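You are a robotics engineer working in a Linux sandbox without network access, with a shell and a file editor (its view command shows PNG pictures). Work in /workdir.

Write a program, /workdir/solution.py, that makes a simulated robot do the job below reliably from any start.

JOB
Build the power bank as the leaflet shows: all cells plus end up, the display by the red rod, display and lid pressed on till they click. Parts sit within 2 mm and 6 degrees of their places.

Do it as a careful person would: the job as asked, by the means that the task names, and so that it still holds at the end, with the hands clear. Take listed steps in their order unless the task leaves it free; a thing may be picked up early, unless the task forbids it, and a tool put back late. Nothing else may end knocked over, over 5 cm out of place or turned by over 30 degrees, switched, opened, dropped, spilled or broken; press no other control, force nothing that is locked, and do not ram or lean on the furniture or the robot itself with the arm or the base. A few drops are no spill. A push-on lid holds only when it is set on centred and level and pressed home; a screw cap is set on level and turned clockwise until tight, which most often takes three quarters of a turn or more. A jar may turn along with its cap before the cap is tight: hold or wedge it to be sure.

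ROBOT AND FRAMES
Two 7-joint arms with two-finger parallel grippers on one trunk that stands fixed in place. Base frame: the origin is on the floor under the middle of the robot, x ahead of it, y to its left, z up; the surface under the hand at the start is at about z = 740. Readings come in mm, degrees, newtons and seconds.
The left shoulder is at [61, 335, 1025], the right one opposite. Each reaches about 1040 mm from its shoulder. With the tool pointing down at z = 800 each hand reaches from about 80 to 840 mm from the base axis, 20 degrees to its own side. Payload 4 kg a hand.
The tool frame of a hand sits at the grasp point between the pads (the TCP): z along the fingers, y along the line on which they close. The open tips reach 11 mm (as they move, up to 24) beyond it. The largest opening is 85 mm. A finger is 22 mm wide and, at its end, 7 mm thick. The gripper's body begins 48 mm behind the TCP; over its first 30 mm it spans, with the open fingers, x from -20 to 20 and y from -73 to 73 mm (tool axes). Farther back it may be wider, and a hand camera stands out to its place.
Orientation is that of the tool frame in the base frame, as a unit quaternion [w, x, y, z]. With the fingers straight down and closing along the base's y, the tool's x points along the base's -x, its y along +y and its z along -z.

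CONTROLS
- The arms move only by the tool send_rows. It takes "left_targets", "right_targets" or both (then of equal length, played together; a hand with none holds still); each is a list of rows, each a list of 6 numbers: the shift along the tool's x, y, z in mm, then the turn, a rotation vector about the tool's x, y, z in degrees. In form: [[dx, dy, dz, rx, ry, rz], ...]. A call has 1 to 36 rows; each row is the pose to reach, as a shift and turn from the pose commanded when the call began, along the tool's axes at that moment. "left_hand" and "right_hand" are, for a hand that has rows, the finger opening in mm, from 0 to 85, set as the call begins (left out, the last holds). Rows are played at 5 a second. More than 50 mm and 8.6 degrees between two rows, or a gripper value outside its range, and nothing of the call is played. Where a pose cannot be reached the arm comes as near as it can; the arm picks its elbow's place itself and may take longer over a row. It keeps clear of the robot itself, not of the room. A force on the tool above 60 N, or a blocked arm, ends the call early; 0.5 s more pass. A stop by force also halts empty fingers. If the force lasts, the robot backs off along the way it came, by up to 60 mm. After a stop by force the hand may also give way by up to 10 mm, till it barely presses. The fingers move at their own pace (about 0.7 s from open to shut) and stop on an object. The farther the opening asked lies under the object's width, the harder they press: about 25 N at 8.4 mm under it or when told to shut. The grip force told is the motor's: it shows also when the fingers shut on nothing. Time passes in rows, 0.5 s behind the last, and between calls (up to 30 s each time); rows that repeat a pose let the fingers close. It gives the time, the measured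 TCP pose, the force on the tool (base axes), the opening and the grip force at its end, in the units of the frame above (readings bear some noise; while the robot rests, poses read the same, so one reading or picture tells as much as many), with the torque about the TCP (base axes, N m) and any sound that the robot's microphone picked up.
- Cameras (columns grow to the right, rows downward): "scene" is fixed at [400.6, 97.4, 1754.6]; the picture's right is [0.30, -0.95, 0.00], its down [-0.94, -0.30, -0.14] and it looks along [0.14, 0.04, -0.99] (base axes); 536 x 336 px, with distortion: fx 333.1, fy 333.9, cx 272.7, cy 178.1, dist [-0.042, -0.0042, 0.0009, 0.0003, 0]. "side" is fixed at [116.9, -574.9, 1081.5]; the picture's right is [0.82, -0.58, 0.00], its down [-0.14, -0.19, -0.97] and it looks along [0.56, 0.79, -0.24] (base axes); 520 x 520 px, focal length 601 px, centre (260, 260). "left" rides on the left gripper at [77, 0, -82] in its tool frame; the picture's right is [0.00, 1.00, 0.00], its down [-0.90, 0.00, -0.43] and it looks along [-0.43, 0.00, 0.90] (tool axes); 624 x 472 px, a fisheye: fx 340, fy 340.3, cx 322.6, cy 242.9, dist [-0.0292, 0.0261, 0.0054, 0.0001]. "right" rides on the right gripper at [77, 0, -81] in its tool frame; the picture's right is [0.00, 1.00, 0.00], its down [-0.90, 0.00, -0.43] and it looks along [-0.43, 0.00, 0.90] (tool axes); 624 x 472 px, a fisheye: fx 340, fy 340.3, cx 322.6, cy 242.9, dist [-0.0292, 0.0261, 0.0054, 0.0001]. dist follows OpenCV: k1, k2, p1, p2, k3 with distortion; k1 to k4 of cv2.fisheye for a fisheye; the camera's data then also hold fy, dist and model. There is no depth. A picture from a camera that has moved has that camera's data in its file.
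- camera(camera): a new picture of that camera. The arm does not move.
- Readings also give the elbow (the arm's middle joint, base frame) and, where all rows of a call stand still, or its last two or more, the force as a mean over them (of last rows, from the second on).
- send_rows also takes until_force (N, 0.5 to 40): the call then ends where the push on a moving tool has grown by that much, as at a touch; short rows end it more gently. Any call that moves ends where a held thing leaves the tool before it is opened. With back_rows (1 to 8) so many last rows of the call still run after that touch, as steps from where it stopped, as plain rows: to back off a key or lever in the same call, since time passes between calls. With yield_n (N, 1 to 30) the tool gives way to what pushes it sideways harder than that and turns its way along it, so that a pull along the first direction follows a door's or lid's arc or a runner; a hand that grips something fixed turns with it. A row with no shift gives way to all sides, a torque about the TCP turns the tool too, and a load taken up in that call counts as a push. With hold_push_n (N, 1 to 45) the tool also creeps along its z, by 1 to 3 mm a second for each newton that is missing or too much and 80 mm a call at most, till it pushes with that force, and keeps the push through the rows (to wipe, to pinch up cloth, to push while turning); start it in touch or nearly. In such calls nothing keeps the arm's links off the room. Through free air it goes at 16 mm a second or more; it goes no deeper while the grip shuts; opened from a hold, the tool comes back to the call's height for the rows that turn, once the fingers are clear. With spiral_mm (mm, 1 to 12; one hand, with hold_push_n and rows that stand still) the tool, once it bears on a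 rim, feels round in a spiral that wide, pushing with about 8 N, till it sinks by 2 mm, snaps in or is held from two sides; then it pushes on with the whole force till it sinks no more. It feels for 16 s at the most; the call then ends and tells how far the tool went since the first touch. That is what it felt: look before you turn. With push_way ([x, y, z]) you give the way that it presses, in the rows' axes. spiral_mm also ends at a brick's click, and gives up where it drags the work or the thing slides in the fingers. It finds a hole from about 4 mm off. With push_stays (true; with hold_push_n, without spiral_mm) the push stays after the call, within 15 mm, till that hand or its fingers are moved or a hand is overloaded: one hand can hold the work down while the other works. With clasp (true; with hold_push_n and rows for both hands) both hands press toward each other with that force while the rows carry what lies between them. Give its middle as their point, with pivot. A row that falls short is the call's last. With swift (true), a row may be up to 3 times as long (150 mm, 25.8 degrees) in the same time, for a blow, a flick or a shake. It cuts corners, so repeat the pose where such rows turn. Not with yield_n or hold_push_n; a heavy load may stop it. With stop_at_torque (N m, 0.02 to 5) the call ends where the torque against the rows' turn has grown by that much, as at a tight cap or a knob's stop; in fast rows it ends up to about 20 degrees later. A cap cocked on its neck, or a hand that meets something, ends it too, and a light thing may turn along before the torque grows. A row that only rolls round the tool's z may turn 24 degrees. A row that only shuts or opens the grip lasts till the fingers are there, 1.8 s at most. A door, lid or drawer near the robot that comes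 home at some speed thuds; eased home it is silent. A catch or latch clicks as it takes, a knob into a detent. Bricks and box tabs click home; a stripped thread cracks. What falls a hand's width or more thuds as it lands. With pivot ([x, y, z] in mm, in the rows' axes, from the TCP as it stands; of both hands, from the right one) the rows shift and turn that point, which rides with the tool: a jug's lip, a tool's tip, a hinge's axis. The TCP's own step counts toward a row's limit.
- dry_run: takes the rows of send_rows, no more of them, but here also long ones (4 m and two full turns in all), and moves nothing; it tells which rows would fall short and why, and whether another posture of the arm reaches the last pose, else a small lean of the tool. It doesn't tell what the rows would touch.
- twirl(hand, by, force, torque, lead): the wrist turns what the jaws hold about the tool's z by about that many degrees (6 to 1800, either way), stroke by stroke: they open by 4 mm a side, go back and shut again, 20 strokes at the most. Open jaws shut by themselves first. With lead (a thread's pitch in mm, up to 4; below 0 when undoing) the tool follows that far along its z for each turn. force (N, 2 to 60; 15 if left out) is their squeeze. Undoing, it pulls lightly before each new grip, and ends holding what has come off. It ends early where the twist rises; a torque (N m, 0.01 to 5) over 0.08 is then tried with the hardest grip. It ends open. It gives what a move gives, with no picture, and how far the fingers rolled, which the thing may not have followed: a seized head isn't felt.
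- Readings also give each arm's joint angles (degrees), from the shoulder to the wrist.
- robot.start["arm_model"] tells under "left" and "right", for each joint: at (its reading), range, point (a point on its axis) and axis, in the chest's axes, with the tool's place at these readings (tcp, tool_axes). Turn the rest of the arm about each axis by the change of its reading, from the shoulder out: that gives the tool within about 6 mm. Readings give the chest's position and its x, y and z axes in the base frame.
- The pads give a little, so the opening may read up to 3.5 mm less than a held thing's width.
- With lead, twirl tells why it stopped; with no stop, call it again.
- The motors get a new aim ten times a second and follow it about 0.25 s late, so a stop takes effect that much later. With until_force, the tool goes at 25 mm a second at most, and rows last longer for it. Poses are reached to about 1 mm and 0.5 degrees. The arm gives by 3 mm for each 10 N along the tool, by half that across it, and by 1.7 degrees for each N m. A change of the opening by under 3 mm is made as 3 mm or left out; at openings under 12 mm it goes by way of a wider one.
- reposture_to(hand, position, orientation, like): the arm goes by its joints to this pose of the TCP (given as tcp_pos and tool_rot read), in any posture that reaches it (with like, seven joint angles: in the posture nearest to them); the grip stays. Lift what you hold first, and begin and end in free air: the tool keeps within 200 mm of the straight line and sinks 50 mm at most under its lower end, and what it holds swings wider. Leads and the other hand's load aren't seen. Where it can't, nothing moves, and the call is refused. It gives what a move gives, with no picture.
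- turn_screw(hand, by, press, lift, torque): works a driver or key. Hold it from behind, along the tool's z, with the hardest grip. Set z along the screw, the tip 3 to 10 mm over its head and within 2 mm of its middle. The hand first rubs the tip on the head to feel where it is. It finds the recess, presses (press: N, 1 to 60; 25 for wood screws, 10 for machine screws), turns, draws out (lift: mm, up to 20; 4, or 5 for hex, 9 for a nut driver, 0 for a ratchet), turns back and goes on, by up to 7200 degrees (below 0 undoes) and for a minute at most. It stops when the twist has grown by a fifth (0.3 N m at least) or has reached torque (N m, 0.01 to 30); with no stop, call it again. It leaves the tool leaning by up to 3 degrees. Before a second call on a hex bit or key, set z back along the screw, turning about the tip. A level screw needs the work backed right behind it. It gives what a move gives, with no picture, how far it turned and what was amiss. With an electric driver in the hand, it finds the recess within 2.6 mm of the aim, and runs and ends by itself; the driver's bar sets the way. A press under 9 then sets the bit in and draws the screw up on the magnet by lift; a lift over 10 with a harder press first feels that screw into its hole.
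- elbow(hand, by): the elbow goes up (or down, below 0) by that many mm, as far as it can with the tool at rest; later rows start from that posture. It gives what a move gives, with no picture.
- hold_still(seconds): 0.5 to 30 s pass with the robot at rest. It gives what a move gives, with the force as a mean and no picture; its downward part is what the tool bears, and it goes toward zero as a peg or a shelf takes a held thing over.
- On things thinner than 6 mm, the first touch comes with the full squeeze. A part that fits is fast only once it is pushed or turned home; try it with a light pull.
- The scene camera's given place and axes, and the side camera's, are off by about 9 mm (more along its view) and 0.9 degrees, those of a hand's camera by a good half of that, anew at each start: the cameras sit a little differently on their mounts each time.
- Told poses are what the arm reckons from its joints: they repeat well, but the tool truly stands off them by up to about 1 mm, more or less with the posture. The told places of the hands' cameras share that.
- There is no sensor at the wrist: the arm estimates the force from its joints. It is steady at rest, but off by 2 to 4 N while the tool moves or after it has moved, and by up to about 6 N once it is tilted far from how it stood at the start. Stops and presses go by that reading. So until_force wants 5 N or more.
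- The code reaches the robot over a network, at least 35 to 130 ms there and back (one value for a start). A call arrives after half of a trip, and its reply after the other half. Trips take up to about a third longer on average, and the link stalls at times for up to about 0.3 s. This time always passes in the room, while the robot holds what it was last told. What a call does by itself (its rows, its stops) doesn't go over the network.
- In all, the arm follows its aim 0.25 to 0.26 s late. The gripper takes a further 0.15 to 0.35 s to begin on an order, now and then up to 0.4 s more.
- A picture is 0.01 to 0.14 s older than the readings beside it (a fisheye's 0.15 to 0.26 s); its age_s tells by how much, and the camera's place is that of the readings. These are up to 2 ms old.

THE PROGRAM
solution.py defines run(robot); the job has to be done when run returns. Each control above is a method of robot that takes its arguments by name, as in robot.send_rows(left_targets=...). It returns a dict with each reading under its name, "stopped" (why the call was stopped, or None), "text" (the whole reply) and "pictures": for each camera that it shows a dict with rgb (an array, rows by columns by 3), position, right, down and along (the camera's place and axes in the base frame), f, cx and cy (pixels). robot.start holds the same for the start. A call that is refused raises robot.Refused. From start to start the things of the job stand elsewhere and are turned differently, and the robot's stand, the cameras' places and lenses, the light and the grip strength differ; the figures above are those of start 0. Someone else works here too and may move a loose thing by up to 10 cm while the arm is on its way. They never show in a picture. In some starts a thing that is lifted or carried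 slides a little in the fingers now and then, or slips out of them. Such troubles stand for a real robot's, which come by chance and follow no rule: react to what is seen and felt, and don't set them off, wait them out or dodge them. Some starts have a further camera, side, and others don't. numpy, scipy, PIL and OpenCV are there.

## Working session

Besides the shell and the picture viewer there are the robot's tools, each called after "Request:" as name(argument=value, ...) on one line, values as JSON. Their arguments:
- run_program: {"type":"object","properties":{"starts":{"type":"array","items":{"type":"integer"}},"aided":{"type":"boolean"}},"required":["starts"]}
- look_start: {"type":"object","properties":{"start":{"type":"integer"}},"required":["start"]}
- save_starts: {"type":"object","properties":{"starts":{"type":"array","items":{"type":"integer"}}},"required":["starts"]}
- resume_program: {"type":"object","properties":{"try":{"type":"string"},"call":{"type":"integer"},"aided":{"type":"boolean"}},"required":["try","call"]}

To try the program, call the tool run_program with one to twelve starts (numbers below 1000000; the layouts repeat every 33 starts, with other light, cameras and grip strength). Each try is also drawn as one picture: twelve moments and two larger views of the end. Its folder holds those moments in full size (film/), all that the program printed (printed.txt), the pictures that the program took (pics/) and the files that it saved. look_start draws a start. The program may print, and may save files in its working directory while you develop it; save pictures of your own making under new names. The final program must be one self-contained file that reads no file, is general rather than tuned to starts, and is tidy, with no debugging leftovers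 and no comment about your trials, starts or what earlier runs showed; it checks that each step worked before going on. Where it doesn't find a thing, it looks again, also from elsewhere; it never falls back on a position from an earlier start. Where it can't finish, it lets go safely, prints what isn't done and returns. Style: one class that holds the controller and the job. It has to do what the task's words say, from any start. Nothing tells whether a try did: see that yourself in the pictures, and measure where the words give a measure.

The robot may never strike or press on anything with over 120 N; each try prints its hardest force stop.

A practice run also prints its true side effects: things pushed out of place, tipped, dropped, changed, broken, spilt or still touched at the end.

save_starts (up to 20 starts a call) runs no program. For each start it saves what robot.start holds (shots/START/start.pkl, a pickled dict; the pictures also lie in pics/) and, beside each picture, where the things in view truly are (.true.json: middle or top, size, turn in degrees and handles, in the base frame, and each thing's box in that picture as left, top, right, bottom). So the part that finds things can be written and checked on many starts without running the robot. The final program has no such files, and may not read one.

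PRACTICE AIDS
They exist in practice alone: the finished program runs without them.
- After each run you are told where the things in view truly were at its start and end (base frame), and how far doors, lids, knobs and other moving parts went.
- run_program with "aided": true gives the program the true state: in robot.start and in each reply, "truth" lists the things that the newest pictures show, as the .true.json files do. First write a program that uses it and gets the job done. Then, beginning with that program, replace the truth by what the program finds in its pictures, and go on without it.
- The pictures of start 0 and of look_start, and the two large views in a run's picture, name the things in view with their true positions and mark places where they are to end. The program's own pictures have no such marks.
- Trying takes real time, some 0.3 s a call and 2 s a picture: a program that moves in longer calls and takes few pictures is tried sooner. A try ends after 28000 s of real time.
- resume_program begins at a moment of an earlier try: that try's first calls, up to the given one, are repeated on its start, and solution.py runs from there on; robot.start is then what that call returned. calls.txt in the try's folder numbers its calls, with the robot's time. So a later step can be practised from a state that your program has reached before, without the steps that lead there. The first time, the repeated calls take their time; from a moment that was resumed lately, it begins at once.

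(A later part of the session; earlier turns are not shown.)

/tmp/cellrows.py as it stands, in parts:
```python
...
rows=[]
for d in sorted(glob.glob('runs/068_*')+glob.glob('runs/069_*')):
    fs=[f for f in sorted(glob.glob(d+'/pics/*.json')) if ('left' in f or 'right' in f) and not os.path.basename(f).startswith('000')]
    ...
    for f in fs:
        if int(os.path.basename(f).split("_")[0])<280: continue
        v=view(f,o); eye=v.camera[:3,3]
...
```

View /tmp/cellrows.png

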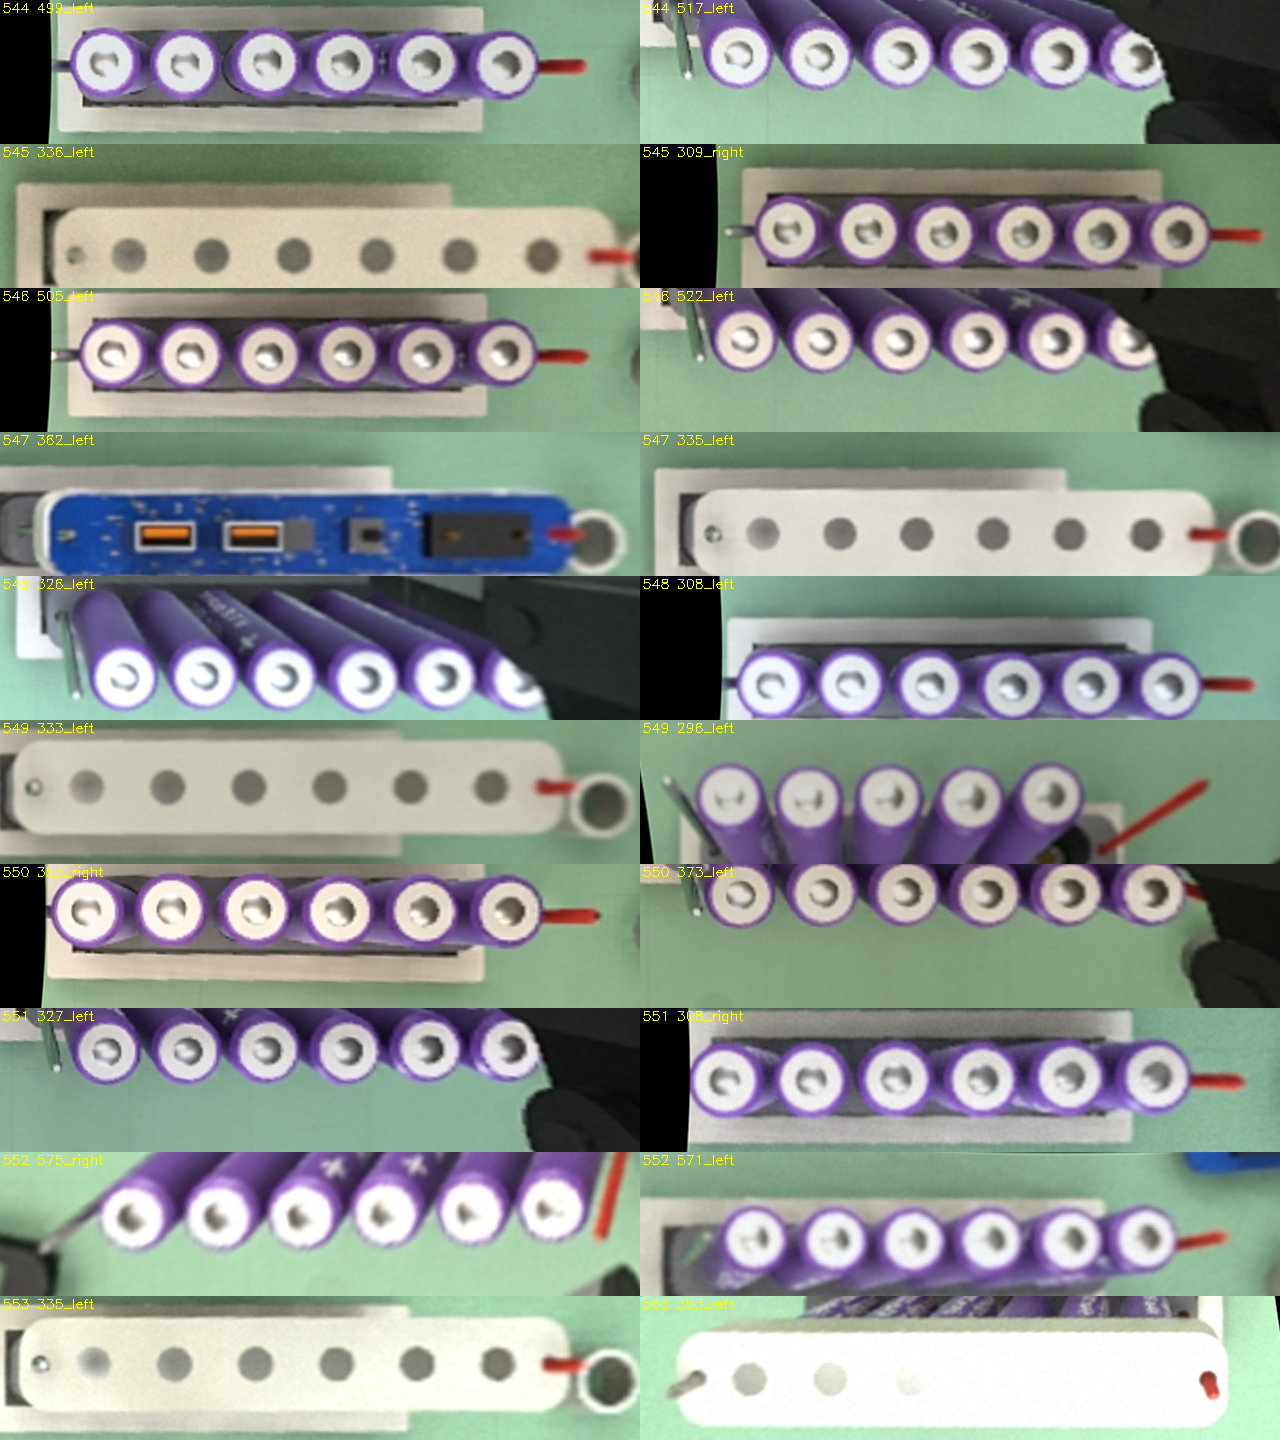

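```bash
cd /workdir; sed -e "s#sorted(glob.glob('runs/068_\*')+glob.glob('runs/069_\*'))#['runs/069_start547','runs/069_start549','runs/069_start553']#" -e 's/\[0\])<280: continue/[0]) not in range(300,330): continue/' -e "s#/tmp/cellrows.png#/tmp/cellrows2.png#" /tmp/cellrows.py > /tmp/cellrows2.py; python3 /tmp/cellrows2.py; cmp solution.py /tmp/final.py && echo unchanged
```

```text
runs/069_start547 [(9, '309_left.json'), (-10, '327_left.json')]
runs/069_start549 [(2, '325_left.json'), (0, '310_left.json'), (-6, '306_left.json')]
runs/069_start553 [(24, '308_left.json'), (8, '326_left.json')]
unchanged
```

View /tmp/cellrows2.png

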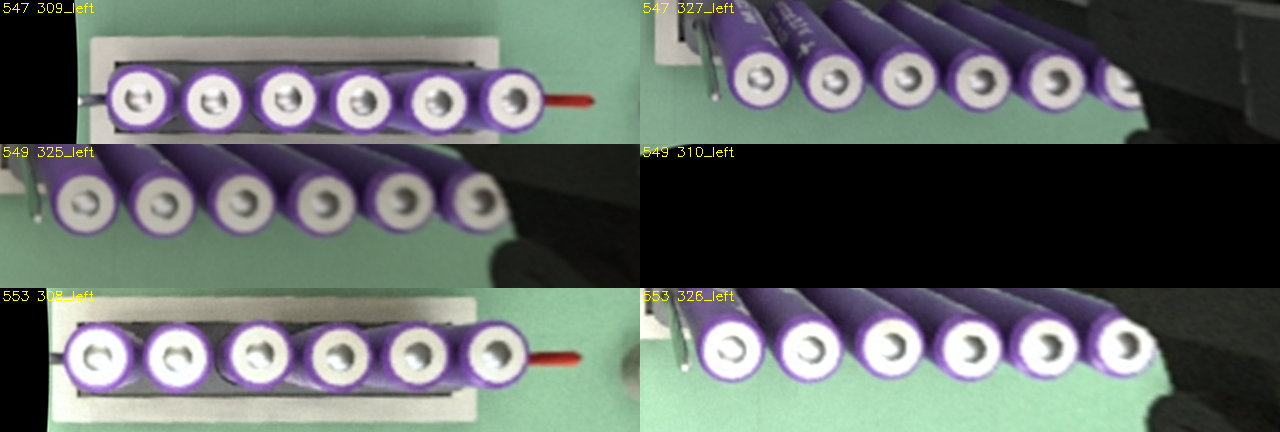

